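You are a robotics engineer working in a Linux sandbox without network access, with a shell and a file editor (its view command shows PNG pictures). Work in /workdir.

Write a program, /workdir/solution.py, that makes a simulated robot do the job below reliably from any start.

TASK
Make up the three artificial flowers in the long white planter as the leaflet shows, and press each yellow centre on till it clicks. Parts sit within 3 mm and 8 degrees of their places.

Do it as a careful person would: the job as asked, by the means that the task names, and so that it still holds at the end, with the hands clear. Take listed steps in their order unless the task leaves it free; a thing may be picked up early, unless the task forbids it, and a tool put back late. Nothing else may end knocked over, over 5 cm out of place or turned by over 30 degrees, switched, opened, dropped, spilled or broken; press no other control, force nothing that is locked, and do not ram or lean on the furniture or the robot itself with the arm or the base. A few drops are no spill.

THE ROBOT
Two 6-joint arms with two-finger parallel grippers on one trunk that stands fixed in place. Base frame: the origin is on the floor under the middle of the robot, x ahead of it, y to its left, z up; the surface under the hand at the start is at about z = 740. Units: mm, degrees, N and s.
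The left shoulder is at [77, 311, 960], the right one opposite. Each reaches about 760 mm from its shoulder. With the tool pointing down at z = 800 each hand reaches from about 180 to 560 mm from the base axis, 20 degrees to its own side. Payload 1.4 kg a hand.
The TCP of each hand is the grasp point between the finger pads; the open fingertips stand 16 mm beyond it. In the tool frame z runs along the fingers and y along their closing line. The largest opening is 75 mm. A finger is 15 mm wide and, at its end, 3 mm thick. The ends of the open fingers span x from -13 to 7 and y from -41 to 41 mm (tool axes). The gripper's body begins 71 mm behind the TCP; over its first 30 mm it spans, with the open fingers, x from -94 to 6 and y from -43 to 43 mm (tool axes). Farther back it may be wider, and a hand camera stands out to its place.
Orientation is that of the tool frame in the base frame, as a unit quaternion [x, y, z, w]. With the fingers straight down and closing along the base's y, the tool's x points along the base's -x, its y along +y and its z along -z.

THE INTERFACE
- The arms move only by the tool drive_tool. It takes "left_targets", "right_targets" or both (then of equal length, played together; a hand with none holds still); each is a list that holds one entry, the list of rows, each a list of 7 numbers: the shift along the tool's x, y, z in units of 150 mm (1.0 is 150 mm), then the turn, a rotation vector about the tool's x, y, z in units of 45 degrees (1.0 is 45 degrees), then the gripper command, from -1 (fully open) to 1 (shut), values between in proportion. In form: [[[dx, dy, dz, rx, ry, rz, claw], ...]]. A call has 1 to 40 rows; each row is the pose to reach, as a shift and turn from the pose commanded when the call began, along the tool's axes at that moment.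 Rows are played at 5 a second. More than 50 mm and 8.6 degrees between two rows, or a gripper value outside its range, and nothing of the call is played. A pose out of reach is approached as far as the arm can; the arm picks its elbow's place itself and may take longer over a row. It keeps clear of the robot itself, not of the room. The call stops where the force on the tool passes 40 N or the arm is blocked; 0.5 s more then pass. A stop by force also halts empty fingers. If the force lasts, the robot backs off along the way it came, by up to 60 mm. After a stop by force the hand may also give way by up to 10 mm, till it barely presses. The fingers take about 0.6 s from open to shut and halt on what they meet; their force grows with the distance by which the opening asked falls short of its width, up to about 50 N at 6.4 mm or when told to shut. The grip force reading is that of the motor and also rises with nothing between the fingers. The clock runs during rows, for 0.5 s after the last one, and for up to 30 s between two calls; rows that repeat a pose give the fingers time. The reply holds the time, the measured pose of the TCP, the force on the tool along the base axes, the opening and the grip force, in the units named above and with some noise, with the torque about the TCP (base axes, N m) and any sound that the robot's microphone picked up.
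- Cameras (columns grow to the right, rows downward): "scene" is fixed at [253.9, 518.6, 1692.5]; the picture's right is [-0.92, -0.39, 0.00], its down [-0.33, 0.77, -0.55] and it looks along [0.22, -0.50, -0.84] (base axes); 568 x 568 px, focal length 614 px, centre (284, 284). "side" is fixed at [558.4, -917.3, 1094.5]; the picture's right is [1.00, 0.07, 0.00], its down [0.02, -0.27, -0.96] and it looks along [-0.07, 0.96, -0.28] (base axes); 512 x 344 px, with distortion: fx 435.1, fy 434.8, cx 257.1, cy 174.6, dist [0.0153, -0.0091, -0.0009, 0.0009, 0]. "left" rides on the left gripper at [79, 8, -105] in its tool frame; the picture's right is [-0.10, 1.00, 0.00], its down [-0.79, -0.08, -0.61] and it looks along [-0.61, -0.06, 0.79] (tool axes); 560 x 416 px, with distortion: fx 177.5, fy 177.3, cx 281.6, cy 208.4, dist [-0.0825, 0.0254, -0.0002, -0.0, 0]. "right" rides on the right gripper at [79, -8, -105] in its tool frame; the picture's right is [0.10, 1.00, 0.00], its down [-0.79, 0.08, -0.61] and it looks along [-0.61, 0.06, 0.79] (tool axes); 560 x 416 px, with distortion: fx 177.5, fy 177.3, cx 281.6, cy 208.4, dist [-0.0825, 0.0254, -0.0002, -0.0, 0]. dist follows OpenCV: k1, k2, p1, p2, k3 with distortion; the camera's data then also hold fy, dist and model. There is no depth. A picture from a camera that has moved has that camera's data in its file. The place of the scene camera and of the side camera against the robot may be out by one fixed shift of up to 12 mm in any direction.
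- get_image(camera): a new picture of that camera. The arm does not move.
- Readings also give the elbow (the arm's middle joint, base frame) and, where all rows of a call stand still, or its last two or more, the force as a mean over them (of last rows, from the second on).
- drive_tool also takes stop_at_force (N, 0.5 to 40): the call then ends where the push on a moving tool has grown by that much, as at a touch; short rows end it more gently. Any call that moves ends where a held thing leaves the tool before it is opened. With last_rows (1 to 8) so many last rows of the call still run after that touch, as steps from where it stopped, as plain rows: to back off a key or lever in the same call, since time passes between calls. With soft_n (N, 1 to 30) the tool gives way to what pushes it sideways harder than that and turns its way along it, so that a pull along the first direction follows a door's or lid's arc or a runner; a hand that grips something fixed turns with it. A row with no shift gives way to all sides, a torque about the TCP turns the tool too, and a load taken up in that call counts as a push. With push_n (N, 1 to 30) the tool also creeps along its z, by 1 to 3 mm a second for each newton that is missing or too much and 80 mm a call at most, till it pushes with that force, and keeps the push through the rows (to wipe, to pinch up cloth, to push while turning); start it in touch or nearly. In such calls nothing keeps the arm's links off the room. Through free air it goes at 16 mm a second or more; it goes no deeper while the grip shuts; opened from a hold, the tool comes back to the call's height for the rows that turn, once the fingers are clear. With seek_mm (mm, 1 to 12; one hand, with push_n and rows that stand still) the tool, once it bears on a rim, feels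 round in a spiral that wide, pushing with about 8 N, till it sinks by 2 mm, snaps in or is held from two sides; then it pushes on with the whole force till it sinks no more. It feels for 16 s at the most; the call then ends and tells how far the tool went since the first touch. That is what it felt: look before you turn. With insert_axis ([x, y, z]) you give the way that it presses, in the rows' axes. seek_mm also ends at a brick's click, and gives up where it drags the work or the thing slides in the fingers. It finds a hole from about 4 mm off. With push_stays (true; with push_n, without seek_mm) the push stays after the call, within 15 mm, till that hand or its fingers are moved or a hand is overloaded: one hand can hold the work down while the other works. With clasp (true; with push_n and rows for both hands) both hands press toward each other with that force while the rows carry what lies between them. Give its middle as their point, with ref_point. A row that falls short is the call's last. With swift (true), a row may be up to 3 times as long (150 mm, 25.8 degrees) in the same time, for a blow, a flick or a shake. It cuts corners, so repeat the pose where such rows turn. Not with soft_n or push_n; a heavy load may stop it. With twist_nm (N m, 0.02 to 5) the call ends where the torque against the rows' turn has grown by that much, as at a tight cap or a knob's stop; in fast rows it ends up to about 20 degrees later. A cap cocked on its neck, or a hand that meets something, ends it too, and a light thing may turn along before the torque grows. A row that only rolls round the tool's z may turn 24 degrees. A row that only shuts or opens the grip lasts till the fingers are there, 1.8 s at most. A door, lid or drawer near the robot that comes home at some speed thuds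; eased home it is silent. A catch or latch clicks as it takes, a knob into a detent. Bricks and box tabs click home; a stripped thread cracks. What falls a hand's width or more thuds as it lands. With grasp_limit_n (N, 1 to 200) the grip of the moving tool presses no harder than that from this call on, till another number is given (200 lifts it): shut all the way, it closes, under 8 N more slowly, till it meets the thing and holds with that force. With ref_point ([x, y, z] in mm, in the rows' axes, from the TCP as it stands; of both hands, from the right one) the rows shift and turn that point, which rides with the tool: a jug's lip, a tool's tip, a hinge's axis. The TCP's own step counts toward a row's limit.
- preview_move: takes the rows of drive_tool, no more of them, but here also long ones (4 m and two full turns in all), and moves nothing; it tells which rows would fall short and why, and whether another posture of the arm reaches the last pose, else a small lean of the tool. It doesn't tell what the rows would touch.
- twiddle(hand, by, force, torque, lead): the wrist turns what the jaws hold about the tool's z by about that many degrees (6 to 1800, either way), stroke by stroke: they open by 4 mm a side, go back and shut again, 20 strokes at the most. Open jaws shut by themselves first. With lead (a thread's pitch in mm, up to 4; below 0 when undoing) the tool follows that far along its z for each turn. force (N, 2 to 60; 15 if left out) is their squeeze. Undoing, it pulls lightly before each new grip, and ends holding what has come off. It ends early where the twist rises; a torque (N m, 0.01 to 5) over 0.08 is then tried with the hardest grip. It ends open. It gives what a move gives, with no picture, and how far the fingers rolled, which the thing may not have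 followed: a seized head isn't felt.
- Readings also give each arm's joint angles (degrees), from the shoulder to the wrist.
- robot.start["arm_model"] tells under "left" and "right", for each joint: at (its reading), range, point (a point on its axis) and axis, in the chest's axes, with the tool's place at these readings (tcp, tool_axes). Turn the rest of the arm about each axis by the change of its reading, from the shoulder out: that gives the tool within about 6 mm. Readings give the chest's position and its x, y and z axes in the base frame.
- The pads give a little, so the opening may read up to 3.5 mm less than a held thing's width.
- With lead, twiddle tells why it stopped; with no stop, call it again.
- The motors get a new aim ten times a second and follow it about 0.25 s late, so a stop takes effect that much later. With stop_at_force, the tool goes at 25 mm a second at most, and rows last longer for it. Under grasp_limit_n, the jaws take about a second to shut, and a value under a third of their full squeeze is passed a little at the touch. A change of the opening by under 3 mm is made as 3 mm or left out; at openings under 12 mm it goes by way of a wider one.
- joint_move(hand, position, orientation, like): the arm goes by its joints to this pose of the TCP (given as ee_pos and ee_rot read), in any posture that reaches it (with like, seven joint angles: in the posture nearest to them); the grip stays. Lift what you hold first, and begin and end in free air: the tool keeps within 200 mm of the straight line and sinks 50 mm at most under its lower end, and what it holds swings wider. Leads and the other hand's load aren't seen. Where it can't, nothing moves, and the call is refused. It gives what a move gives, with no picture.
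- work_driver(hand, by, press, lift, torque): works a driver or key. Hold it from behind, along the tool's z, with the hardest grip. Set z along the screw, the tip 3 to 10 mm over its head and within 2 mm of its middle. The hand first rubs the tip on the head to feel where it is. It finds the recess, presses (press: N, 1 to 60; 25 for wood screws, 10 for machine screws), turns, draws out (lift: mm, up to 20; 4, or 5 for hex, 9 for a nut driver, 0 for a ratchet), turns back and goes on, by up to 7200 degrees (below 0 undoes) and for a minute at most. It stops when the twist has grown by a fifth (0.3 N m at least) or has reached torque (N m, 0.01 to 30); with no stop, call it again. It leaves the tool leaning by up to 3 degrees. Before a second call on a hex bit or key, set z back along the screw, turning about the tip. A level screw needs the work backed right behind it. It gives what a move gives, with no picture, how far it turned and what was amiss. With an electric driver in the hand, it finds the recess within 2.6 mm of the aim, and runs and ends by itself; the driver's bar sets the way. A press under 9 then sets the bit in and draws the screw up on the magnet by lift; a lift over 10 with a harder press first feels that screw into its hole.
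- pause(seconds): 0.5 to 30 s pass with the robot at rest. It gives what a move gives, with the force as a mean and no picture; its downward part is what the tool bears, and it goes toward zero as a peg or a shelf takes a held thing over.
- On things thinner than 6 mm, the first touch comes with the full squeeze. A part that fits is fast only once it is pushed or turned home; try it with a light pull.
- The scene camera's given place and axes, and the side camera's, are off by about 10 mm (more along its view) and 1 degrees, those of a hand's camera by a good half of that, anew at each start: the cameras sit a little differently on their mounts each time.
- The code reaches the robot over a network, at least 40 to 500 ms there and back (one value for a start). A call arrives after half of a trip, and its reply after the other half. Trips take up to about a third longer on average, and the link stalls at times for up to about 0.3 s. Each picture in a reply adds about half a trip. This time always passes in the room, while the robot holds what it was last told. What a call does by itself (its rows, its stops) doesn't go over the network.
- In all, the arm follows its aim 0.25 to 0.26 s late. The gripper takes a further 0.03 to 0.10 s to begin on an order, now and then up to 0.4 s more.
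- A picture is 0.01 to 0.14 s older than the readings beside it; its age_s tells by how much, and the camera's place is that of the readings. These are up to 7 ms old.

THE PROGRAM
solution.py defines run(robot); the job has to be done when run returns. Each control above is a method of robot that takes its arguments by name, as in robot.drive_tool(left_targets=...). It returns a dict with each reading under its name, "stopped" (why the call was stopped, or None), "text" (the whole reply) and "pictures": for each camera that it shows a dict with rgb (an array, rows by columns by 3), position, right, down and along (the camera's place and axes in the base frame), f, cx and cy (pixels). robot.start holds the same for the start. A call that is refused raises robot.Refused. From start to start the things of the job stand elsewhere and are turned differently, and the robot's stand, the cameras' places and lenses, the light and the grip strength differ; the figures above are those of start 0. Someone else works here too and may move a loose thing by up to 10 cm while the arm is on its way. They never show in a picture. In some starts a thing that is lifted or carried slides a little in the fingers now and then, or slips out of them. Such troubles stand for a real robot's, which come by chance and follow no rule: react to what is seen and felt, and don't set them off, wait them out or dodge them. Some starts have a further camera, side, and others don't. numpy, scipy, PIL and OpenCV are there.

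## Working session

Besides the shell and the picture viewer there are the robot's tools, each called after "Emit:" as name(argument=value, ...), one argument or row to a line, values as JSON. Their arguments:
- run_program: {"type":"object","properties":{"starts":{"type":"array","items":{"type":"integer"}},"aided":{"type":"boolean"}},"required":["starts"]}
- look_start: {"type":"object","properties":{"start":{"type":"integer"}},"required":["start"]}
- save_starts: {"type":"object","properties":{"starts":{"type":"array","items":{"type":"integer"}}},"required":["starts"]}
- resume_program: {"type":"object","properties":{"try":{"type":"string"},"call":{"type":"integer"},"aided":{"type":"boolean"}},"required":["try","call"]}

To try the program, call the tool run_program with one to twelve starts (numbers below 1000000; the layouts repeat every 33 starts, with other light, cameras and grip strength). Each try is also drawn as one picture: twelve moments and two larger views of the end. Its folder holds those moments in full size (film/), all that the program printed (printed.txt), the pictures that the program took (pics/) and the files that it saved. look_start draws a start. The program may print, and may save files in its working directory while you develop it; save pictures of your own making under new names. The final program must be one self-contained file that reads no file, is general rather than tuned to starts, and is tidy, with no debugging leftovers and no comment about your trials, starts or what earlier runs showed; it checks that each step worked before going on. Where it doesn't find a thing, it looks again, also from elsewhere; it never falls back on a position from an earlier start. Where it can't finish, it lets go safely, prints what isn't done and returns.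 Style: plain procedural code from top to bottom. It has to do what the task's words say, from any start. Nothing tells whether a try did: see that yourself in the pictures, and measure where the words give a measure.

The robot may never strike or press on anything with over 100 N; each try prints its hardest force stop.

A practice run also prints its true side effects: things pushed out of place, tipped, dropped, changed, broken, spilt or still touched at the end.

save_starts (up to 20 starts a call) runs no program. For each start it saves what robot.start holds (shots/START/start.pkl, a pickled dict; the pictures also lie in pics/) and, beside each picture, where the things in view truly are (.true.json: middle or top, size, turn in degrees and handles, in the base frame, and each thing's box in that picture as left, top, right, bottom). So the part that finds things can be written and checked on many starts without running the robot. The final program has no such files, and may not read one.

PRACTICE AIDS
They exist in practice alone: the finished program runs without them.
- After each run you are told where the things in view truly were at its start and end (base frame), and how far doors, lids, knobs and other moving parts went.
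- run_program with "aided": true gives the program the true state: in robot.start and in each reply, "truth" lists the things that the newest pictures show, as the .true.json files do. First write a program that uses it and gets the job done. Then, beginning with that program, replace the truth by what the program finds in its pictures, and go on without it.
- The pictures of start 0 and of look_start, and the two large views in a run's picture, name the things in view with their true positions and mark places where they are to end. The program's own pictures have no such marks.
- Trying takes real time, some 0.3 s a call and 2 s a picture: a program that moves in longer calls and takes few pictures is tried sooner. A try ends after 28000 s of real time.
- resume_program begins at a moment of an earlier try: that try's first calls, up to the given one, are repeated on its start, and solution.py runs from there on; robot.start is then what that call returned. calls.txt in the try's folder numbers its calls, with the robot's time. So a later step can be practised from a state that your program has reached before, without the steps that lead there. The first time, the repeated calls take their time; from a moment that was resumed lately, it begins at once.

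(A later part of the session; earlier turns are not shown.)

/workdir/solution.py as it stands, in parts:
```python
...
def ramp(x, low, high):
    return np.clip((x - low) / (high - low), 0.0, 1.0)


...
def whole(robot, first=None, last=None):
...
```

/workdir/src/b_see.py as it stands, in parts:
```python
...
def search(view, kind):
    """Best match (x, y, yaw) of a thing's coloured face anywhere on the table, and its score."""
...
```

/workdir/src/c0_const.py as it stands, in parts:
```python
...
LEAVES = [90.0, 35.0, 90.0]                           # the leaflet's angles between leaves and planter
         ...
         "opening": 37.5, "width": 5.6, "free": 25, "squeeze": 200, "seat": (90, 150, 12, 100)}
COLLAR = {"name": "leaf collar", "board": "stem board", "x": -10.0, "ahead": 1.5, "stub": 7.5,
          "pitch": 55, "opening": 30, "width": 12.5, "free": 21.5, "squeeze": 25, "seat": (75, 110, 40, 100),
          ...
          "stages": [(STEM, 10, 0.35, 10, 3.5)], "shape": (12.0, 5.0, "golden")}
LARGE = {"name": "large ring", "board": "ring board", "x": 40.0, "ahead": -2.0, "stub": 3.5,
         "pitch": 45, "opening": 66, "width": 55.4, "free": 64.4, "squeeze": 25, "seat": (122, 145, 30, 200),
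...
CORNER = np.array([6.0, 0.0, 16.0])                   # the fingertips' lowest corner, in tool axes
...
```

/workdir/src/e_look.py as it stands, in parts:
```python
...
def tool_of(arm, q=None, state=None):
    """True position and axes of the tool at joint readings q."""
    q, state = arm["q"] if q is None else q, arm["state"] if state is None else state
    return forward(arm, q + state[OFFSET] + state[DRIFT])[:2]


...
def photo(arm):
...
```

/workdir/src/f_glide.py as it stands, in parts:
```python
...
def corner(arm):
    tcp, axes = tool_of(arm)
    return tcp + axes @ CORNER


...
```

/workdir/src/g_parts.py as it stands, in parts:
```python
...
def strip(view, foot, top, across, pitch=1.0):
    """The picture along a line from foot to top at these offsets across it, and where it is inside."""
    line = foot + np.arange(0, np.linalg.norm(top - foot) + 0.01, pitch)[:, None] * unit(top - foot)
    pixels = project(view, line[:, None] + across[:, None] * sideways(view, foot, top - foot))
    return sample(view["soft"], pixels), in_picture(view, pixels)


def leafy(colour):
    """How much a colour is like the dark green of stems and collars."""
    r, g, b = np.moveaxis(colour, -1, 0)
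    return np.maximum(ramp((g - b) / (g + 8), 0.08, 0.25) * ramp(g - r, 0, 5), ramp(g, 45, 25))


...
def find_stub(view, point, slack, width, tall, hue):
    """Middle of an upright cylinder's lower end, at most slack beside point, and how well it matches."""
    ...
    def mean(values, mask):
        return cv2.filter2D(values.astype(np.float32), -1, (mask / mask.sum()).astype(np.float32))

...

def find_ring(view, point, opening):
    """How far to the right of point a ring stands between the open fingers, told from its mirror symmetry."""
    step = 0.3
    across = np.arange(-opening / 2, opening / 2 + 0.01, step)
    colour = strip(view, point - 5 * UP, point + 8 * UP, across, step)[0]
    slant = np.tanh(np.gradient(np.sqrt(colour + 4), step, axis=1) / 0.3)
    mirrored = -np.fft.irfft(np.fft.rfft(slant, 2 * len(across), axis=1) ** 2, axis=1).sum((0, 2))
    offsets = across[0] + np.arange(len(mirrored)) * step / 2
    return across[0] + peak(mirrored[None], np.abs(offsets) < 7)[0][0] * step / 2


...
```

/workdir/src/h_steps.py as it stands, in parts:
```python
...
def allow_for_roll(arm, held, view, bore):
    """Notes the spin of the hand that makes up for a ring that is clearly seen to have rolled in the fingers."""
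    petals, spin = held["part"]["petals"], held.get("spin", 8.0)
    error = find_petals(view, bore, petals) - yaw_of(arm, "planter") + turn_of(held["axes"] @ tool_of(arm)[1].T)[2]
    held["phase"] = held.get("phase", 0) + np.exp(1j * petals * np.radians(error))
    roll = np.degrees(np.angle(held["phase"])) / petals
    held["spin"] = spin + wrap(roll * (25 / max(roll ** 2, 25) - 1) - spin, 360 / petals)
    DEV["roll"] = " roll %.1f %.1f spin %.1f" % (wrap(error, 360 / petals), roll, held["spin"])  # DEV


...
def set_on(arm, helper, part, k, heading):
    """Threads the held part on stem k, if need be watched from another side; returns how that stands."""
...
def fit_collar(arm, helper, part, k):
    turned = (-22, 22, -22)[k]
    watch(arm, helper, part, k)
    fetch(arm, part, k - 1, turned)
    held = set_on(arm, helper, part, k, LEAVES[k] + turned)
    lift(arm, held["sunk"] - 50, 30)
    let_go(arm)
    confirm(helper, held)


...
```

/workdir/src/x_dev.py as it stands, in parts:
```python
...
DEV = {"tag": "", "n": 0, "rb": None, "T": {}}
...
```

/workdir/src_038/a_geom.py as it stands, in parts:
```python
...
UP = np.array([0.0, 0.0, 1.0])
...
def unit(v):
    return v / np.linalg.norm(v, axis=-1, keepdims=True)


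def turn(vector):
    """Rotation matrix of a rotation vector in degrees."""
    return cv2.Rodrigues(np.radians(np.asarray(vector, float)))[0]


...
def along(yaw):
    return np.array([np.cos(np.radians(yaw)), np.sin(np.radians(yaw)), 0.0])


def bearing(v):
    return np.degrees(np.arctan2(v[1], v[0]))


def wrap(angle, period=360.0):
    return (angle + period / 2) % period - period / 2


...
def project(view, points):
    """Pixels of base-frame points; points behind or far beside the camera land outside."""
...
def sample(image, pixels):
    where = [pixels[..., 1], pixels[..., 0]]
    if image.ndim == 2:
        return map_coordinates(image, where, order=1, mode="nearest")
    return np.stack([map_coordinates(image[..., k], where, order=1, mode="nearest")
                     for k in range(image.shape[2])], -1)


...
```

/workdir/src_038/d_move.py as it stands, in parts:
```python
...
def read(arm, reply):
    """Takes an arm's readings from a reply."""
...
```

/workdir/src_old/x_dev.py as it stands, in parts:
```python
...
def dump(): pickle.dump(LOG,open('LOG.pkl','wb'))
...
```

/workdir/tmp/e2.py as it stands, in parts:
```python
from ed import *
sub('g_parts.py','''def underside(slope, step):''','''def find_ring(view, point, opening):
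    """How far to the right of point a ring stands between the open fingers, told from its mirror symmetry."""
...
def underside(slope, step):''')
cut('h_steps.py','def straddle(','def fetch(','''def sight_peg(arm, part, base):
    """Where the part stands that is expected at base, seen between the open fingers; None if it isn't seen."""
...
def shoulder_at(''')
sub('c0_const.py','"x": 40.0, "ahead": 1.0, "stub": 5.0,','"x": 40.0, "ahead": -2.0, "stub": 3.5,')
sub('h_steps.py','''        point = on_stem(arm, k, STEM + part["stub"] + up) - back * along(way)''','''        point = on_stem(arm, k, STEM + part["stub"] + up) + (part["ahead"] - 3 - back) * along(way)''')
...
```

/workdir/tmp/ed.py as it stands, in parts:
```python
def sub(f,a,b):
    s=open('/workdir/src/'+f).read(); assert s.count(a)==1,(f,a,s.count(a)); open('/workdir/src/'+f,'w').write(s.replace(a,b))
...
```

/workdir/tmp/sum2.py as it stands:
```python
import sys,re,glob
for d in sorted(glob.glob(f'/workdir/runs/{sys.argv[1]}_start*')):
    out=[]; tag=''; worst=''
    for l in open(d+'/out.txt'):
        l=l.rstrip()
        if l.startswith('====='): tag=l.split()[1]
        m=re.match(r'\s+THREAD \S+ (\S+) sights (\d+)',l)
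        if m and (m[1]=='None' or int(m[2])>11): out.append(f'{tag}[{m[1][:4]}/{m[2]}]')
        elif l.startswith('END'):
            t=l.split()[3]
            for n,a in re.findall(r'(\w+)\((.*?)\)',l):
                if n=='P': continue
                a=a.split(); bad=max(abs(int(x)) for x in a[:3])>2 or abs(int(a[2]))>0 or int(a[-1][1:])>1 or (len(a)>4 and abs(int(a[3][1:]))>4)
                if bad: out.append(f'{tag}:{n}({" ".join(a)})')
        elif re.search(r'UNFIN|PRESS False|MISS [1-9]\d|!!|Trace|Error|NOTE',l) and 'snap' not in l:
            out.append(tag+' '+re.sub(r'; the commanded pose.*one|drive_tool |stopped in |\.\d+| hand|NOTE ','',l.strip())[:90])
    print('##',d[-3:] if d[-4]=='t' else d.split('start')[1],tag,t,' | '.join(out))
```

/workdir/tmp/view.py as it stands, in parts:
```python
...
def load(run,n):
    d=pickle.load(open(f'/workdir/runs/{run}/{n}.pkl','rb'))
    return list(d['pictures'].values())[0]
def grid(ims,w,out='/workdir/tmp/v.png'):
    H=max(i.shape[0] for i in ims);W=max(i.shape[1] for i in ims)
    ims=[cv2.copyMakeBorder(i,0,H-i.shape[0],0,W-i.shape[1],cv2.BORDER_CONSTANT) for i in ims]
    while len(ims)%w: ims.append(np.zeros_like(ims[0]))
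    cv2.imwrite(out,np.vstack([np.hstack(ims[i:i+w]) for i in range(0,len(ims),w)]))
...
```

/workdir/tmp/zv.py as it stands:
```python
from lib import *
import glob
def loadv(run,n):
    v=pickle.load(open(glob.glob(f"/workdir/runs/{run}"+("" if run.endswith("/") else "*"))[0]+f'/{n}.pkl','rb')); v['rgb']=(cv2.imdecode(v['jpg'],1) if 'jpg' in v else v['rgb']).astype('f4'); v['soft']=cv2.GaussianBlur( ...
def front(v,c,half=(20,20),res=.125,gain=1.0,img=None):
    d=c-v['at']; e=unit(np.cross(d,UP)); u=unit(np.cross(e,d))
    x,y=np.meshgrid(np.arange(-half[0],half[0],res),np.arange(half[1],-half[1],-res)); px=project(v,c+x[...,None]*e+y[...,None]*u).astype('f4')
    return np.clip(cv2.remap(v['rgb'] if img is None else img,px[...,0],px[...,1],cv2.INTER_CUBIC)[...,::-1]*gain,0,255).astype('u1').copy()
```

View /workdir/tmp/v.png

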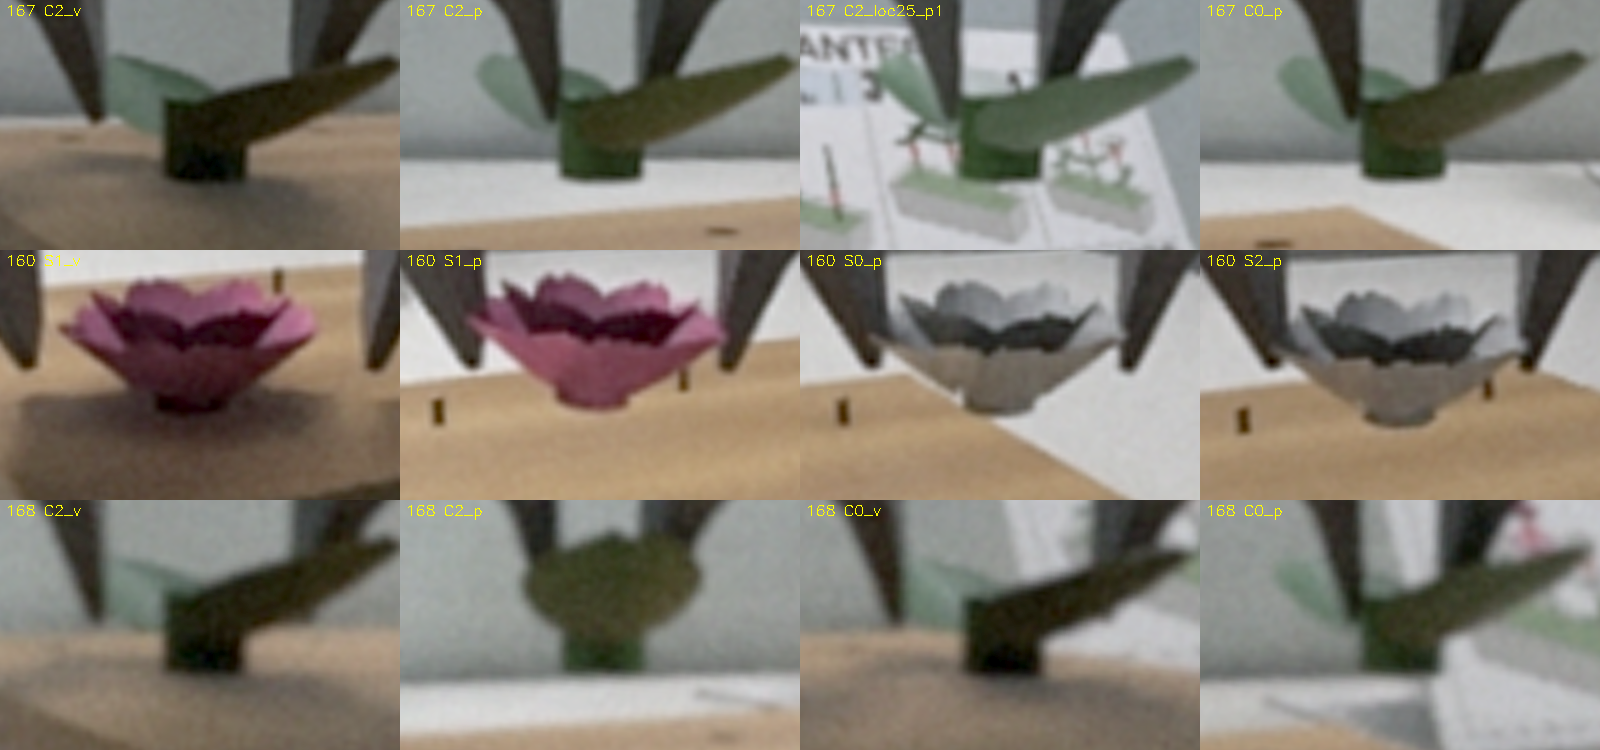

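```bash
cd /workdir/tmp; cat lib.py | head -20; cat ed.py; cat > u1.py <<'E'
from zv import *
import glob,re,os
from scipy.optimize import minimize
D=[]
for d in sorted(glob.glob('/workdir/runs/0[34][0-9]_start*')):
    if int(d.split('/')[-1][:3])<35: continue
    for k in range(3):
        if not os.path.exists(d+f'/C{k}_p.pkl'): continue
        v=loadv(d.split('/')[-1]+'/',f'C{k}_p')
        c=v['tcp']+v['tool']@CORNER; h=bearing(v['tool'][:,2])
        base,m=find_stub(v,c-8.5*UP-1.5*along(h),2,13,3.5,'leafy')
        T=[t for t in v['truth'] if 'collar' in t['name']]; t=max(T,key=lambda t:-np.linalg.norm(np.array(t['centre'])-c))
        B=[t for t in v['truth'] if 'board' in t['name'] and t['centre'][1]>0]
        if not B: print([t['name'] for t in v['truth']]); continue
        spin=wrap(t['yaw']-B[0]['yaw'],180)
        D.append(dict(n=d[-12:]+f'C{k}',v={q:v[q] for q in ('soft','rgb','f','c','dist','at','axes','tcp','tool')},base=base,m=m,yaw=v['state'][23],spin=spin,h=h,dz=c[2]-base[2],w=v['width']))
print(len(D)); print([d['spin'] for d in D]); print(np.array([d['dz'] for d in D]))
pickle.dump(D,open('u1.pkl','wb'))
E
python u1.py 2>&1 | tail -20 | cut -c1-700
```

```text
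import sys,pickle,time
for f in('a_geom','c0_const','b_see','d_move','e_look','f_glide','g_parts','h_steps'): exec(open(f'/workdir/src/{f}.py').read())
from view import grid
np.set_printoptions(linewidth=200,suppress=True,precision=2)
class Fake:
    def __init__(s,start): s.start=start
    def get_image(s,camera): return {'pictures':{camera:s.pic}}
def sub(f,a,b):
    s=open('/workdir/src/'+f).read(); assert s.count(a)==1,(f,a,s.count(a)); open('/workdir/src/'+f,'w').write(s.replace(a,b))
def cut(f,a,b,new):
    s=open('/workdir/src/'+f).read(); i=s.index(a); j=s.index(b,i+1) if b else len(s); open('/workdir/src/'+f,'w').write(s[:i]+new+s[j:])
['flower planter', 'flower stem', 'leaf collar', 'large petal ring', 'small petal ring', 'flower stem', 'leaf collar', 'large petal ring', 'small petal ring', 'flower stem', 'leaf collar', 'large petal ring', 'small petal ring', 'flower centre', 'flower centre', 'flower centre']
['flower planter', 'flower stem', 'leaf collar', 'large petal ring', 'small petal ring', 'flower stem', 'leaf collar', 'large petal ring', 'small petal ring', 'flower stem', 'leaf collar', 'large petal ring', 'small petal ring', 'flower centre', 'flower centre', 'flower centre']
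['flower planter', 'flower stem', 'leaf collar', 'large petal ring', 'small petal ring', 'flower stem', 'leaf collar', 'large petal ring', 'small petal ring', 'flower stem', 'leaf collar', 'large petal ring', 'small petal ring', 'flower centre', 'flower centre', 'flower centre']
['flower planter', 'flower stem', 'leaf collar', 'large petal ring', 'small petal ring', 'flower stem', 'leaf collar', 'large petal ring', 'small petal ring', 'flower stem', 'leaf collar', 'large petal ring', 'small petal ring', 'flower centre', 'flower centre', 'flower centre']
['flower planter', 'flower stem', 'leaf collar', 'large petal ring', 'small petal ring', 'flower stem', 'leaf collar', 'large petal ring', 'small petal ring', 'flower stem', 'leaf collar', 'large petal ring', 'small petal ring', 'flower centre', 'flower centre', 'flower centre']
['flower planter', 'flower stem', 'leaf collar', 'large petal ring', 'small petal ring', 'flower stem', 'leaf collar', 'large petal ring', 'small petal ring', 'flower stem', 'leaf collar', 'large petal ring', 'small petal ring', 'flower centre', 'flower centre', 'flower centre']
['flower planter', 'flower stem', 'leaf collar', 'large petal ring', 'small petal ring', 'flower stem', 'leaf collar', 'large petal ring', 'small petal ring', 'flower stem', 'leaf collar', 'large petal ring', 'small petal ring', 'flower centre', 'flower centre', 'flower centre']
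['flower planter', 'flower stem', 'leaf collar', 'large petal ring', 'small petal ring', 'flower stem', 'leaf collar', 'large petal ring', 'small petal ring', 'flower stem', 'leaf collar', 'large petal ring', 'small petal ring', 'flower centre', 'flower centre', 'flower centre']
['flower planter', 'flower stem', 'leaf collar', 'large petal ring', 'small petal ring', 'flower stem', 'leaf collar', 'large petal ring', 'small petal ring', 'flower stem', 'leaf collar', 'large petal ring', 'small petal ring', 'flower centre', 'flower centre', 'flower centre']
['flower planter', 'flower stem', 'leaf collar', 'large petal ring', 'small petal ring', 'flower stem', 'leaf collar', 'large petal ring', 'small petal ring', 'flower stem', 'leaf collar', 'large petal ring', 'small petal ring', 'flower centre', 'flower centre', 'flower centre']
['flower planter', 'flower stem', 'leaf collar', 'large petal ring', 'small petal ring', 'flower stem', 'leaf collar', 'large petal ring', 'small petal ring', 'flower stem', 'leaf collar', 'large petal ring', 'small petal ring', 'flower centre', 'flower centre', 'flower centre']
['flower planter', 'flower stem', 'leaf collar', 'large petal ring', 'small petal ring', 'flower stem', 'leaf collar', 'large petal ring', 'small petal ring', 'flower stem', 'leaf collar', 'large petal ring', 'small petal ring', 'flower centre', 'flower centre', 'flower centre']
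['flower planter', 'flower stem', 'leaf collar', 'large petal ring', 'small petal ring', 'flower stem', 'leaf collar', 'large petal ring', 'small petal ring', 'flower stem', 'leaf collar', 'large petal ring', 'small petal ring', 'flower centre', 'flower centre', 'flower centre']
['flower planter', 'flower stem', 'leaf collar', 'large petal ring', 'small petal ring', 'flower stem', 'leaf collar', 'large petal ring', 'small petal ring', 'flower stem', 'leaf collar', 'large petal ring', 'small petal ring', 'flower centre', 'flower centre', 'flower centre']
['flower planter', 'flower stem', 'leaf collar', 'large petal ring', 'small petal ring', 'flower stem', 'leaf collar', 'large petal ring', 'small petal ring', 'flower stem', 'leaf collar', 'large petal ring', 'small petal ring', 'flower centre', 'flower centre', 'flower centre']
['flower planter', 'flower stem', 'leaf collar', 'large petal ring', 'small petal ring', 'flower stem', 'leaf collar', 'large petal ring', 'small petal ring', 'flower stem', 'leaf collar', 'large petal ring', 'small petal ring', 'flower centre', 'flower centre', 'flower centre']
['flower planter', 'flower stem', 'leaf collar', 'large petal ring', 'small petal ring', 'flower stem', 'leaf collar', 'large petal ring', 'small petal ring', 'flower stem', 'leaf collar', 'large petal ring', 'small petal ring', 'flower centre', 'flower centre', 'flower centre']
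0
[]
[]
```

```bash
cd /workdir/tmp; python - <<'E'
s=open('u1.py').read()
a=s.index("        B=["); b=s.index("        D.append")
s=s[:a]+"""        txt=open(d+'/out.txt').read(); m0=re.search(r'===== C%d.*?claw 0 \\S+ \\(\\S+ \\S+ \\S+ y(\\S+)'%k,txt,re.S)
        spin=wrap(t['yaw']-int(m0[1]),180)
"""+s[b:]
open('u1.py','w').write(s)
E
python u1.py 2>&1 | tail -20 | cut -c1-900
```

```text
120
[1.0, -3.0, 0.0, 1.0, 0.0, 2.0, 0.0, 0.0, 0.0, 1.0, 0.0, 0.0, 0.0, 0.0, 0.0, 2.0, -2.0, 0.0, 0.0, 0.0, 0.0, 0.0, 0.0, 0.0, -2.0, 1.0, 0.0, 0.0, -1.0, 0.0, 1.0, 0.0, 0.0, 0.0, 0.0, 0.0, 0.0, -2.0, 0.0, 0.0, 0.0, 1.0, 0.0, 0.0, 0.0, 0.0, 0.0, -1.0, 0.0, 0.0, 0.0, 3.0, -1.0, 0.0, -1.0, 0.0, -3.0, -1.0, 0.0, -3.0, 0.0, 0.0, 0.0, 1.0, -2.0, -2.0, 0.0, 1.0, 2.0, 0.0, 0.0, 2.0, 0.0, 0.0, 0.0, 1.0, 0.0, 2.0, 0.0, -1.0, 0.0, 0.0, 0.0, -1.0, 0.0, -1.0, -2.0, 1.0, -1.0, 2.0, 0.0, 0.0, 0.0, -1.0, 0.0, 0.0, 0.0, 0.0, 0.0, 2.0, 0.0, 0.0, 0.0, 0.0, 0.0, 0.0, 0.0, 0.0, 0.0, -1.0, 0.0, 0.0, 0.0, 0.0, 1.0, -1.0, 0.0, 0.0, 0.0, -25.0]
[-3.5   2.   -3.5  20.5   8.   20.5   3.5  10.75 20.   20.5   7.75 20.5   6.    7.25  6.75  9.75  9.    6.    8.5   8.5   7.    6.75  6.75  7.75  8.    7.25  7.25  7.5   7.5   7.5   6.75  7.5   6.
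  5.75  7.5   6.75  6.5   8.    7.25  7.75  8.25  5.5   7.    7.    6.5   6.75  9.25  7.5   8.5   6.25  8.    9.    8.25  8.    6.5   8.    6.25  8.75  7.75  7.    9.75  8.25  7.    7.5   6.    8.75
  8.75  8.25  7.75  8.5   8.25  7.5   8.5   8.5   6.5  10.25  8.    8.75  6.25  8.    8.    8.75  8.5   8.75  9.    9.    8.75  7.5   8.75  8.    7.    6.25  6.5   7.75  8.    8.75  8.25  7.    7.75
  7.75  7.    7.    8.5   7.5   7.5   8.25  7.75  6.5   6.25  7.5   7.    6.75  8.5   7.75  8.    6.75  8.    6.75  7.75  7.  ]
```

```bash
cd /workdir/tmp; cat > u2.py <<'E'
from zv import *
from scipy.optimize import minimize
D=[d for d in pickle.load(open('u1.pkl','rb'))[12:]]
T=np.radians(np.arange(0,360,10.))
def outl(base,yaw,p,grow=0):
    rc,a,b,zc,sl=p
    r=rc+(a+grow)*np.cos(T); w=(b+grow)*np.sin(T)
    return base+r[:,None]*along(yaw)+w[:,None]*along(yaw+90)+(zc+sl*(r-rc))[:,None]*UP
def score(d,yaw,p):
    v=d['v']; px=project(v,outl(d['base'],yaw,p)); t=unit(np.roll(px,-1,0)-np.roll(px,1,0)); n=np.c_[t[:,1],-t[:,0]]
    a,b=(np.sqrt(sample(v['soft'],px+s*n)+4) for s in (-1,1))
    return np.tanh(np.linalg.norm(a-b,axis=1)/2).mean()
def tot(p): return -np.mean([score(d,d['yaw']+180+d['spin'],p) for d in D[::2]])
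best=None
for zc in (10,13):
  r=minimize(tot,[25,20,12,zc,.35],method='Nelder-Mead',options=dict(maxfev=300,initial_simplex=np.array([25,20,12,zc,.35])+np.vstack([np.zeros(5),np.diag([2,2,2,1.5,.08])]))); print(r.x,r.fun)
  if best is None or r.fun<best.fun: best=r
p=best.x
E=[]
for d in D:
    ys=np.arange(-50,50.1,1); s=np.array([score(d,d['yaw']+180+y,p) for y in ys]); i=s.argmax()
    E.append((ys[i]-d['spin'],s[i],s[np.abs(ys-ys[i])>10].max()))
E=np.array(E); print(E[:,0].astype(int)); print(E[:,1].min(),(E[:,1]-E[:,2]).min(), E[-1])
ims=[]
for d in D[-12:]:
    v=d['v']; im=v['rgb'][...,::-1].clip(0,255).astype('u1'); im=cv2.resize(im,None,fx=4,fy=4,interpolation=cv2.INTER_CUBIC)
    px=(project(v,outl(d['base'],d['yaw']+180+d['spin'],p))+.5)*4-.5
    for q in px: cv2.circle(im,tuple(q.round().astype(int)),1,(0,0,255),-1)
    c=((project(v,d['base']+8*UP))*4).astype(int); ims.append(im[c[1]-100:c[1]+100,c[0]-200:c[0]+200][::-1,::-1].copy())
grid(ims,4)
E
python u2.py
```

```text
[19.4  20.13 12.6  11.82  0.37] -0.7173428535461426
[18.54 23.4  11.61 11.32  0.33] -0.7353508472442627
[  0  -1   3  -2   2   1  -3   0   0  -1   0   1  -3  -1  -1   3   1  -1   2  -2  -1   1   0   1   2   2   2   0  -1  -1   0  -2   3   0  -1   3  -1   0   0  -1  -2   1   2  -2   3   2  -2  -1  -3
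   0  -1  -1  -1   2   0  -1  -5  -3  -1  -2  -4   1   1  -2  -1  -5   2  -1   0   0  -1   1  -3   0  -1  -1  -2   0  -1  -1   3  -1   0  -3   1  -1   1   0  -1   5  -1   2   1  -2   0   2 -35   1
  -1  -3  -2   2  -2   1   2   2  -2   3]
0.6154492497444153 0.011817455291748047 [3.   0.76 0.45]
```

View /workdir/tmp/v.png

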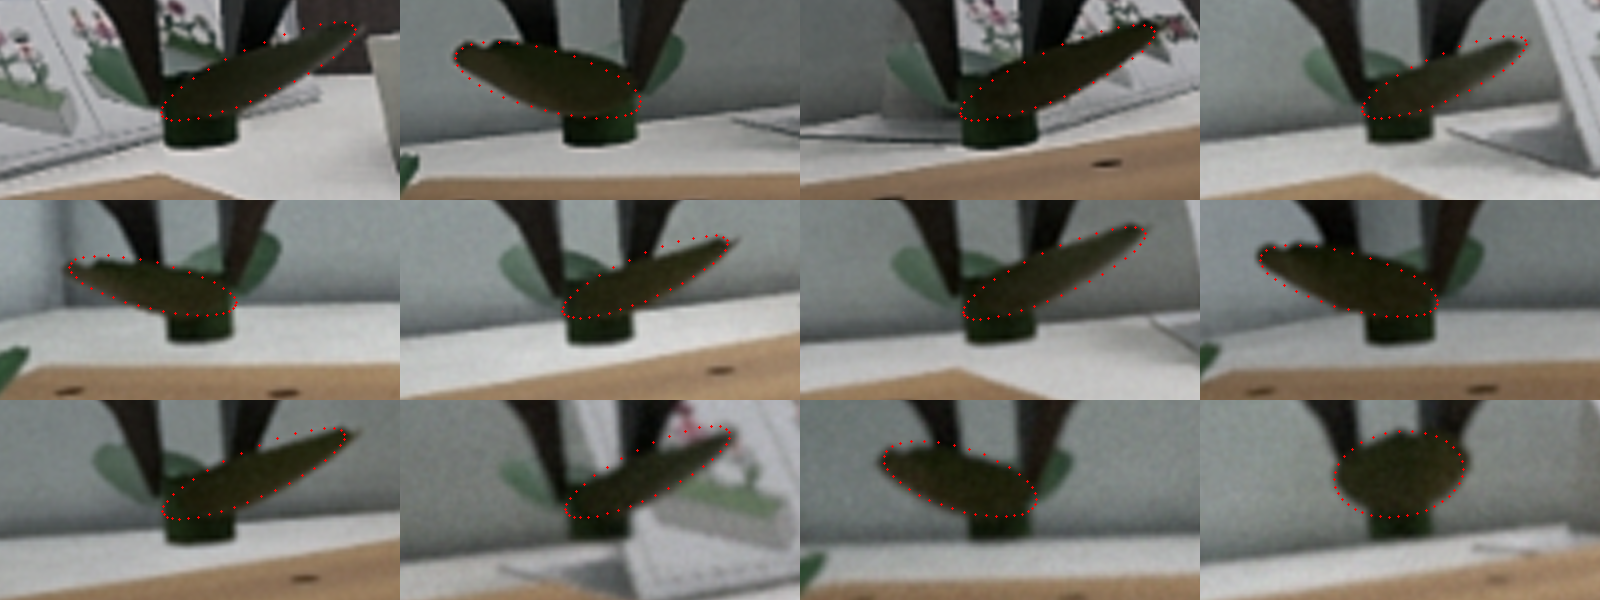

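```bash
cd /workdir/tmp; cat > u3.py <<'E'
from zv import *
from scipy.optimize import minimize
D=[d for d in pickle.load(open('u1.pkl','rb'))[12:]]
T=np.radians(np.arange(-110,111,10.))
def outl(base,yaw,p):
    rc,a,b,zc,sl=p
    r=rc+a*np.cos(T); w=b*np.sin(T)
    return base+r[:,None]*along(yaw)+w[:,None]*along(yaw+90)+(zc+sl*(r-rc))[:,None]*UP
def score(d,yaw,p,dz=0):
    v=d['v']; px=project(v,outl(d['base']+dz*UP,yaw,p)); t=unit(np.gradient(px,axis=0)); n=np.c_[t[:,1],-t[:,0]]
    n*=np.sign(((px-px.mean(0))*n).sum())
    a,b=(sample(v['soft'],px+s*n) for s in (-1.2,1.2))
    return (np.tanh(np.linalg.norm(np.sqrt(a+4)-np.sqrt(b+4),axis=1)/2)*leafy(a)).mean()
def tot(p): return -np.mean([max(score(d,d['yaw']+180+d['spin']+y,p) for y in (-1.5,0,1.5)) for d in D[::3]])
x0=np.array([25,20,12,13,.35])
r=minimize(tot,x0,method='Nelder-Mead',options=dict(maxfev=300,initial_simplex=x0+np.vstack([np.zeros(5),np.diag([2,2,2,1.5,.08])]))); print(r.x,r.fun)
for p in (r.x,x0):
  E=[]
  for d in D:
    ys=np.arange(-50,50.1,1); s=np.array([max(score(d,d['yaw']+180+y,p,dz) for dz in (-1,0,1)) for y in ys]); i=s.argmax()
    E.append((ys[i]-d['spin'],s[i],s[np.abs(ys-ys[i])>10].max(),bearing(d['v']['tool'][:,2])-d['yaw']>0))
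  E=np.array(E); print(E[:,0].astype(int)); print(E[:,1].min(),np.sort(E[:,1]-E[:,2])[:5], E[-1], [(E[E[:,3]==s,0].mean(),E[E[:,3]==s,0].std()) for s in (0,1)])
E
python u3.py
```

```text
[17.75 23.95  9.22 13.12  0.19] -0.4125526249408722
[-25   9 -25  -4   1  -1  -3   3   0  -1  -4  -1  -3  -3   2   0  -2  -2 -12   3  -3  -1   3   2  -1   4  -3  -7   5  -1 -24   5  -2  -2   2   3   1   2   3  -7   0   0 -41   8  -6   0   3 -10   1
   4 -13   1   1   3   0   1  -5  -9   6 -10  -1   4   2 -10  -3  -7  -6   9  -7   0   5 -11  -2   4 -17  -2   3  -2  -1  -4   0   1   2   1  -1   5   0 -28   5  -2   1   3   3   0   4  -1  -2   4
   2  -1   6  -5   0  -1  -1   0   5  -4]
0.3113868236541748 [0.   0.   0.   0.02 0.02] [-4.    0.34  0.28  0.  ] [(np.float64(-4.263888888888889), np.float64(7.97041936641625)), (np.float64(2.8333333333333335), np.float64(3.2446537223219645))]
[-18  17  -7 -10   4 -15 -10   5  -5 -17   2 -15 -15   2  -3 -13  13  -5  -6  15 -17  -8   3  -4 -16   1 -16 -14  20 -15  -5  18 -17 -13  20 -13 -10   2  -6 -16  22 -14 -17  20 -13  -7  18  -5  -6
  22 -15  -6  20  -6  -7  19 -18  -9  18 -20  -8  18  -5 -11  11  -4 -18  20  -9  -7  17  -7  -7  24  -8 -12   2  -3 -12   2 -14  -5   2  -5 -10   2 -15 -19  18  -3  -7   3 -13  -7  23 -15 -16   4
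  -6 -14  22  -8  -8  21 -10 -15  17   5]
0.21828557550907135 [0.   0.01 0.01 0.01 0.01] [5.   0.26 0.13 0.  ] [(np.float64(-10.38888888888889), np.float64(5.04026993202292)), (np.float64(12.972222222222221), np.float64(8.176817199018993))]
```

```bash
cd /workdir/tmp; python - <<'E'
s=open('u3.py').read()
a=s.index("    return (np.tanh"); b=s.index("def tot")
s=s[:a]+"""    return np.tanh((np.log(b[:,2]+6)-np.log(a[:,2]+6))/K).mean()
K=float(sys.argv[1])
"""+s[b:]
s=s.replace("x0=np.array([25,20,12,13,.35])","x0=np.array([20,23,11.6,12,.33])").replace("(r.x,x0)","(r.x,)")
open('u3.py','w').write(s)
E
python u3.py 0.5; python u3.py 1.2
```

```text
[22.33 19.89  9.7  13.31  0.25] -0.7136931419372559
[  1  -2   0   2  -2   0  -1  -1   4   0  -2   0  -1  -3   2   2  -2   1   0  -1  -2   1  -1   3   0   1  -1  -1  -2   0   1  -3   2   0  -1   0   3  -2   2   1   0   0   0  -1   2   2  -2   1  -1
  -1   1   0  -1   2   2  -2   0   0  -2  -6   2  -4   2   3  -4   1  -4  -1   0   1   0   2  -1  -3   5  -1  -1   1   1  -1   2   1  -3   3   2  -2   3   2  -2   2   1  -3   3  -1  -1   1 -10  -1
   3  -1  -2   1   1   0   2   2  -2   5]
0.5567094087600708 [0.04 0.08 0.09 0.09 0.1 ] [5.  0.6 0.5 0. ] [(np.float64(0.7777777777777778), np.float64(2.168090700120873)), (np.float64(-1.6666666666666667), np.float64(1.0801234497346435))]
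[22.9  18.74  9.66 13.5   0.24] -0.4464946389198303
[ 1 -2  0  2 -3  1 -1 -2  2  0 -3  1  0 -3  3  1  0  1  1 -1 -2  1 -2  2 -1 -2 -1 -1 -2  0  0 -3  3  0 -1  0  3 -3  4  3 -1  0 -4 -2 -3  2 -2 -1 -1 -2  1  1 -1  2  2 -3  1  0 -2 -9  2 -4  1  3 -4 -1
 -3 -1  0  1 -2  2  0 -2  2 -1 -1  1  0 -3  2  0 -4  2  2 -2  2  2 -2 -2  2 -3  3  0 -2  1 -8 -1  2 -1 -3  1  1 -1  2  0 -3  4]
0.3207573890686035 [0.02 0.03 0.04 0.04 0.06] [4.   0.37 0.22 0.  ] [(np.float64(0.5), np.float64(2.1984843263788196)), (np.float64(-2.1666666666666665), np.float64(0.9574271077563381))]
```

```bash
cd /workdir/tmp; cat > u4.py <<'E'
from zv import *
D=[d for d in pickle.load(open('u1.pkl','rb'))[12:]]
def find_leaf(view, base, yaws):
    rim = np.radians(np.arange(-110, 111, 10))
    leaf = np.c_[22 + 20 * np.cos(rim), 10 * np.sin(rim), 13.3 + 5 * np.cos(rim)]
    scores = []
    for yaw in yaws:
        inner, outer = (np.log(sample(view["soft"][..., 2], project(view, base + (leaf @ turn(yaw * UP).T) + e*UP*0)) + 6) for e in (0, 1))
    return scores
def sc(view, base, yaw, G):
    rim = np.radians(np.arange(-110, 111, 10))
    pixels = project(view, base + np.c_[22.3 + 20 * np.cos(rim), 10 * np.sin(rim), 13.3 + 5 * np.cos(rim)] @ turn(yaw * UP).T)
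    t=unit(np.gradient(pixels,axis=0)); n=np.c_[t[:,1],-t[:,0]]; n*=np.sign(((pixels-pixels.mean(0))*n).sum())
    a,b=(np.log(sample(view['soft'][...,2],pixels+s*n)+6) for s in (-G,G))
    return np.tanh(2*(b-a)).mean()
for G in (1.2,2):
 for mode in (0,1):
  E=[]
  for d in D:
    v=d['v']; c=v['tcp']+v['tool']@CORNER; base=d['base'] if mode==0 else c-7.6*UP-1.5*along(d['h'])
    ys=np.arange(-40,40.1,1); s=np.array([max(sc(v,base+dz*UP,d['yaw']+180+y,G) for dz in ((-1,0,1) if mode==0 else (-2,-1,0,1,2))) for y in ys]); i=s.argmax()
    E.append((ys[i]-d['spin'],s[i],s[i]-s[np.abs(ys)<=4].max()))
  E=np.array(E); print(G,mode,np.sort(E[:,0])[[0,1,2,-3,-2,-1]],E[:,0].std(),E[:,1].min(),np.sort(E[:-1,2])[-4:],E[-1], [D[i]['n'] for i in np.argsort(-np.abs(E[:,0]))[:2]])
E
python u4.py
```

```text
1.2 0 [-10.  -6.  -4.   3.   3.   3.] 2.0140751297451365 0.5607183575630188 [0.   0.01 0.01 0.08] [2.   0.65 0.66] ['040_start165C0', '038_start157C0']
1.2 1 [-23. -21.  -5.   4.   4.   6.] 3.5498000291443996 0.5825306177139282 [0.01 0.02 0.05 0.15] [2.   0.65 0.64] ['036_start134C0', '040_start165C0']
2 0 [-10.  -4.  -4.   3.   3.   4.] 2.004624283629857 0.6602048873901367 [0.   0.   0.01 0.05] [1.   0.76 0.79] ['040_start165C0', '036_start141C2']
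2 1 [-21.  -5.  -4.   3.   4.   4.] 2.7380335729068195 0.6778133511543274 [0.01 0.01 0.02 0.1 ] [3.   0.75 0.73] ['040_start165C0', '039_start157C0']
```

```bash
cd /workdir/tmp; python - <<'E'
from ed import *
sub('c0_const.py','"ahead": -2.0, "stub": 3.5,','"ahead": 1.0, "stub": 4.8,')
sub('c0_const.py','"ahead": 1.5, "stub": 7.5,','"ahead": 1.0, "stub": 8.0,')
sub('g_parts.py','''def find_ring(''','''def find_leaf(view, base, yaw):
    """By how much a collar's near leaf is clearly seen to be turned from the bearing yaw."""
    def contrast(spin, rise):
        pixels = project(view, base + rise * UP + leaf @ turn((yaw + spin) * UP).T)
        normal = unit(np.gradient(pixels, axis=0))[:, ::-1] * [1, -1]
        normal *= 2 * np.sign(((pixels - pixels.mean(0)) * normal).sum())
        return np.tanh(2 * (sample(blue, pixels + normal) - sample(blue, pixels - normal))).mean()

    rim, spins = np.radians(np.arange(-110, 111, 10)), np.arange(-45, 46)
    leaf = np.c_[22.3 + 20 * np.cos(rim), 10 * np.sin(rim), 13.3 + 5 * np.cos(rim)]
    blue = np.log(view["soft"][..., 2] + 6)
    scores = np.array([max(contrast(spin, rise) for rise in range(-2, 3)) for spin in spins])
    DEV["leaf"] = (spins[scores.argmax()], scores.max(), scores.max() - scores[np.abs(spins) < 5].max())  # DEV
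    return spins[scores.argmax()] * (scores.max() > scores[np.abs(spins) < 5].max() + 0.2)


def find_ring(''')
sub('h_steps.py','''    held = set_on(arm, helper, part, k, LEAVES[k] + turned)
''','''    heading = bearing(tool_of(arm)[1][:, 2])
    base = corner(arm) - part["stub"] * UP - part["ahead"] * along(heading)
    spun = find_leaf(photo(arm), base, heading - turned + 180)
    print("  NOTE spun" if spun else "  leaf", DEV["leaf"])  # DEV
    held = set_on(arm, helper, part, k, LEAVES[k] + turned - spun)
''')
E
cat > u5.py <<'E'
import glob,re
import numpy as np
for d in sorted(glob.glob('/workdir/runs/0[34][0-9]_start*')):
    if int(d.split('/')[-1][:3])<33: continue
    tag='';last=None;w=None
    for l in open(d+'/out.txt'):
        if l.startswith('====='): tag=l.split()[1]; last=None
        m=re.search(r'\((-?\d+) (-?\d+) (-?\d+) y(-?\d+) t(\d+)\)',l)
        if m and (re.match(r'\s+(lift 25|\d+ miss)',l)):
            t=int(m[5])
            if last is not None and abs(t-last)>4 and 'miss' in l: print(d[-12:],tag,last,'->',t,l.strip()[:100])
            last=t
E
python u5.py
```

```text
034_start140 S2 0 -> 5 1 miss [-6.1 -1.7] h 15.2 twist [-1.5  2.5 -0.2] stems 0.68 0.81 match 0.75 neck 3.0 7.24 side -1.7 Traceback (most recent call last):
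  File "/workdir/tmp/u5.py", line 6, in <module>
    for l in open(d+'/out.txt'):
             ~~~~^^^^^^^^^^^^^^
FileNotFoundError: [Errno 2] No such file or directory: '/workdir/runs/037_start136/out.txt'
```

```bash
cd /workdir/tmp; sed -i "s|    tag='';last=None;w=None|    tag='';last=None\n    if not glob.glob(d+'/out.txt'): continue|" u5.py; python u5.py | cut -c1-120 | tail -30; cat > u6.py <<'E'
import glob,re,sys,collections
import numpy as np
S=collections.defaultdict(list)
for d in sorted(glob.glob('/workdir/runs/0[3-9][0-9]_start*')):
    if int(d.split('/')[-1][:3])<int(sys.argv[1]) or not glob.glob(d+'/out.txt'): continue
    for l in open(d+'/out.txt'):
        if l.startswith('END Y'):
            k=l.split()[1][1]
            for n,a in re.findall(r'(\w+)\((.*?)\)',l):
                a=a.split()
                if n in('co','la','sm'): S[n+k].append(int(a[3][1:]))
for n in sorted(S): a=np.array(S[n]); print(n,len(a),'mean %.1f sd %.1f'%(a.mean(),a.std()),np.sort(a)[[0,1,-2,-1]])
E
python u6.py 36
```

```text
034_start140 S2 0 -> 5 1 miss [-6.1 -1.7] h 15.2 twist [-1.5  2.5 -0.2] stems 0.68 0.81 match 0.75 neck 3.0 7.24 side -1
038_start158 S1 0 -> 5 1 miss [-5.6 -0.1] h 17.3 twist [-1.4  2.2  0.2] stems 0.71 0.91 match 0.71 neck 5.5 4.43 side -2
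co0 30 mean 1.1 sd 1.2 [-1 -1  3  3]
co1 25 mean 0.4 sd 0.7 [-1  0  2  2]
co2 27 mean -0.4 sd 4.8 [-24  -2   3   3]
la0 30 mean -0.1 sd 1.2 [-4 -2  2  2]
la1 25 mean -1.2 sd 2.6 [-11  -5   0   4]
la2 27 mean -0.4 sd 0.7 [-2 -1  1  1]
sm0 30 mean -0.7 sd 2.7 [-8 -5  2 10]
sm1 25 mean -2.2 sd 5.0 [-20 -17   1   2]
sm2 27 mean -1.4 sd 1.4 [-5 -4  1  1]
```

```bash
cd /workdir/tmp; python u6.py 39; cat > u7.py <<'E'
import glob,re,sys
import numpy as np
R=[]
for d in sorted(glob.glob('/workdir/runs/0[3-9][0-9]_start*')):
    if int(d.split('/')[-1][:3])<int(sys.argv[1]) or not glob.glob(d+'/out.txt'): continue
    roll=None
    for l in open(d+'/out.txt'):
        if l.startswith('====='): tag=l.split()[1]; roll=None; n=0
        m=re.search(r'twist \[\s*\S+\s+\S+\s+(\S+)\s*\].*roll (\S+) (\S+) spin (\S+)',l)
        if m: roll=[float(x) for x in m.groups()]; n+=1
        if l.startswith('END') and roll:
            m=re.search(('la' if tag[0]=='L' else 'sm')+r'\(\S+ \S+ \S+ y(\S+)',l)
            if m: R.append((tag[0]=='L',roll[2],roll[3],roll[0],int(m[1]),n,d[-12:]+tag))
for L in (0,1):
    A=np.array([r[1:6] for r in R if r[0]==L]); true=A[:,3]-A[:,1]+A[:,2]; e=A[:,0]-true
    print('large' if L else 'small',len(A),'est-true mean %.1f sd %.1f'%(e.mean(),e.std()),'true sd %.1f'%true.std(),'final sd %.1f'%A[:,3].std(),'twist %.1f %.1f'%(A[:,2].mean(),A[:,2].std()))
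    for r,t in zip([r for r in R if r[0]==L],true):
        if abs(r[1])>4 or abs(t)>4 or abs(r[4])>3: print('  ',r[6],'est',r[1],'true %.1f'%t,'spin',r[2],'twist',r[3],'final',r[4],'n',r[5])
E
python u7.py 39
```

```text
co0 16 mean 1.4 sd 1.2 [0 0 3 3]
co1 15 mean 0.4 sd 0.7 [0 0 2 2]
co2 16 mean -0.8 sd 6.1 [-24  -1   2   3]
la0 16 mean -0.1 sd 1.1 [-2 -2  2  2]
la1 15 mean -0.9 sd 2.0 [-5 -4  0  4]
la2 16 mean -0.2 sd 0.7 [-1 -1  1  1]
sm0 16 mean -0.2 sd 3.0 [-5 -2  1 10]
sm1 15 mean -1.8 sd 4.9 [-20  -1   0   1]
sm2 16 mean -0.8 sd 1.2 [-4 -2  1  1]
small 48 est-true mean 1.0 sd 1.5 true sd 1.1 final sd 1.1 twist -0.1 0.8
   040_start153S1 est 4.8 true -0.3 spin 0.0 twist -0.3 final 0 n 5
   040_start165S0 est -7.6 true -5.2 spin 4.3 twist 4.1 final -5 n 3
   040_start165S2 est -2.4 true -4.1 spin 0.0 twist -0.1 final -4 n 2
large 48 est-true mean 0.8 sd 1.2 true sd 3.2 final sd 1.4 twist -0.2 0.6
   040_start136L0 est 13.2 true 12.2 spin -11.3 twist -0.1 final 1 n 4
   040_start146L1 est 4.7 true 3.6 spin 0.0 twist -0.4 final 4 n 4
   040_start153L1 est -13.1 true -14.0 spin 11.2 twist 2.2 final -5 n 5
   040_start165L1 est -2.5 true -4.2 spin 0.0 twist -0.2 final -4 n 3
   040_start168L1 est -10.4 true -11.2 spin 8.0 twist 0.8 final -4 n 4
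```

```bash
cd /workdir/tmp; python sum2.py 039 | cut -c1-330; python - <<'E'
from ed import *
sub('h_steps.py','wrap(roll * (25 / max(roll ** 2, 25) - 1) - spin, 360 / petals)','wrap(-roll * ramp(abs(roll), 3.5, 7.5) - spin, 360 / petals)')
E
cd ..; ./mk.sh <<'E'
def run(robot): whole(robot)
E
python -m py_compile solution.py
```

```text
## 136 Y1 1039.9 Y2 grasp failed Y2
## 146 Y1 969.6 s0 shift s0 left planter 21 | Y0:sm(-1 0 0 y10 t0) | Y1:st(1 -2 1 t2) | Y1:co(2 -3 0 y2 t2) | Y1:la(2 -4 0 y0 t2) | Y1:sm(3 -4 0 y-20 t2) | Y1:ce(3 -4 0 t2)
## 153 Y1 823.1 Y1 grasp failed Y1 | Y1 grasp failed Y1 | Y1 grasp failed Y1 | Y1 grasp failed Y1 | Y1 UNFINISHED Y1 a centre can't be taken from its peg
## 155 Y1 1043.1 s0 shift s0 left planter 23 | Y1 grasp failed Y1
## 157 Y1 1021.9 
## 158 Y1 1056.2 
## 160 L0 453.4 s0 shift s0 left planter 22 | L0 grasp failed L0 | L0 grasp failed L0 | L0 grasp failed L0 | L0 grasp failed L0 | L0 UNFINISHED L0 a large ring can't be taken from its peg
## 162 Y1 969.3 s0 shift s0 left planter 20
## 163 Y1 1022.8 L0 shift L0 right ring board 54 | L0 shift L0 right ring board 52 | S1[9.23/12] | Y1[5.93/12]
## 164 Y1 1338.1 C0 grasp failed C0
```

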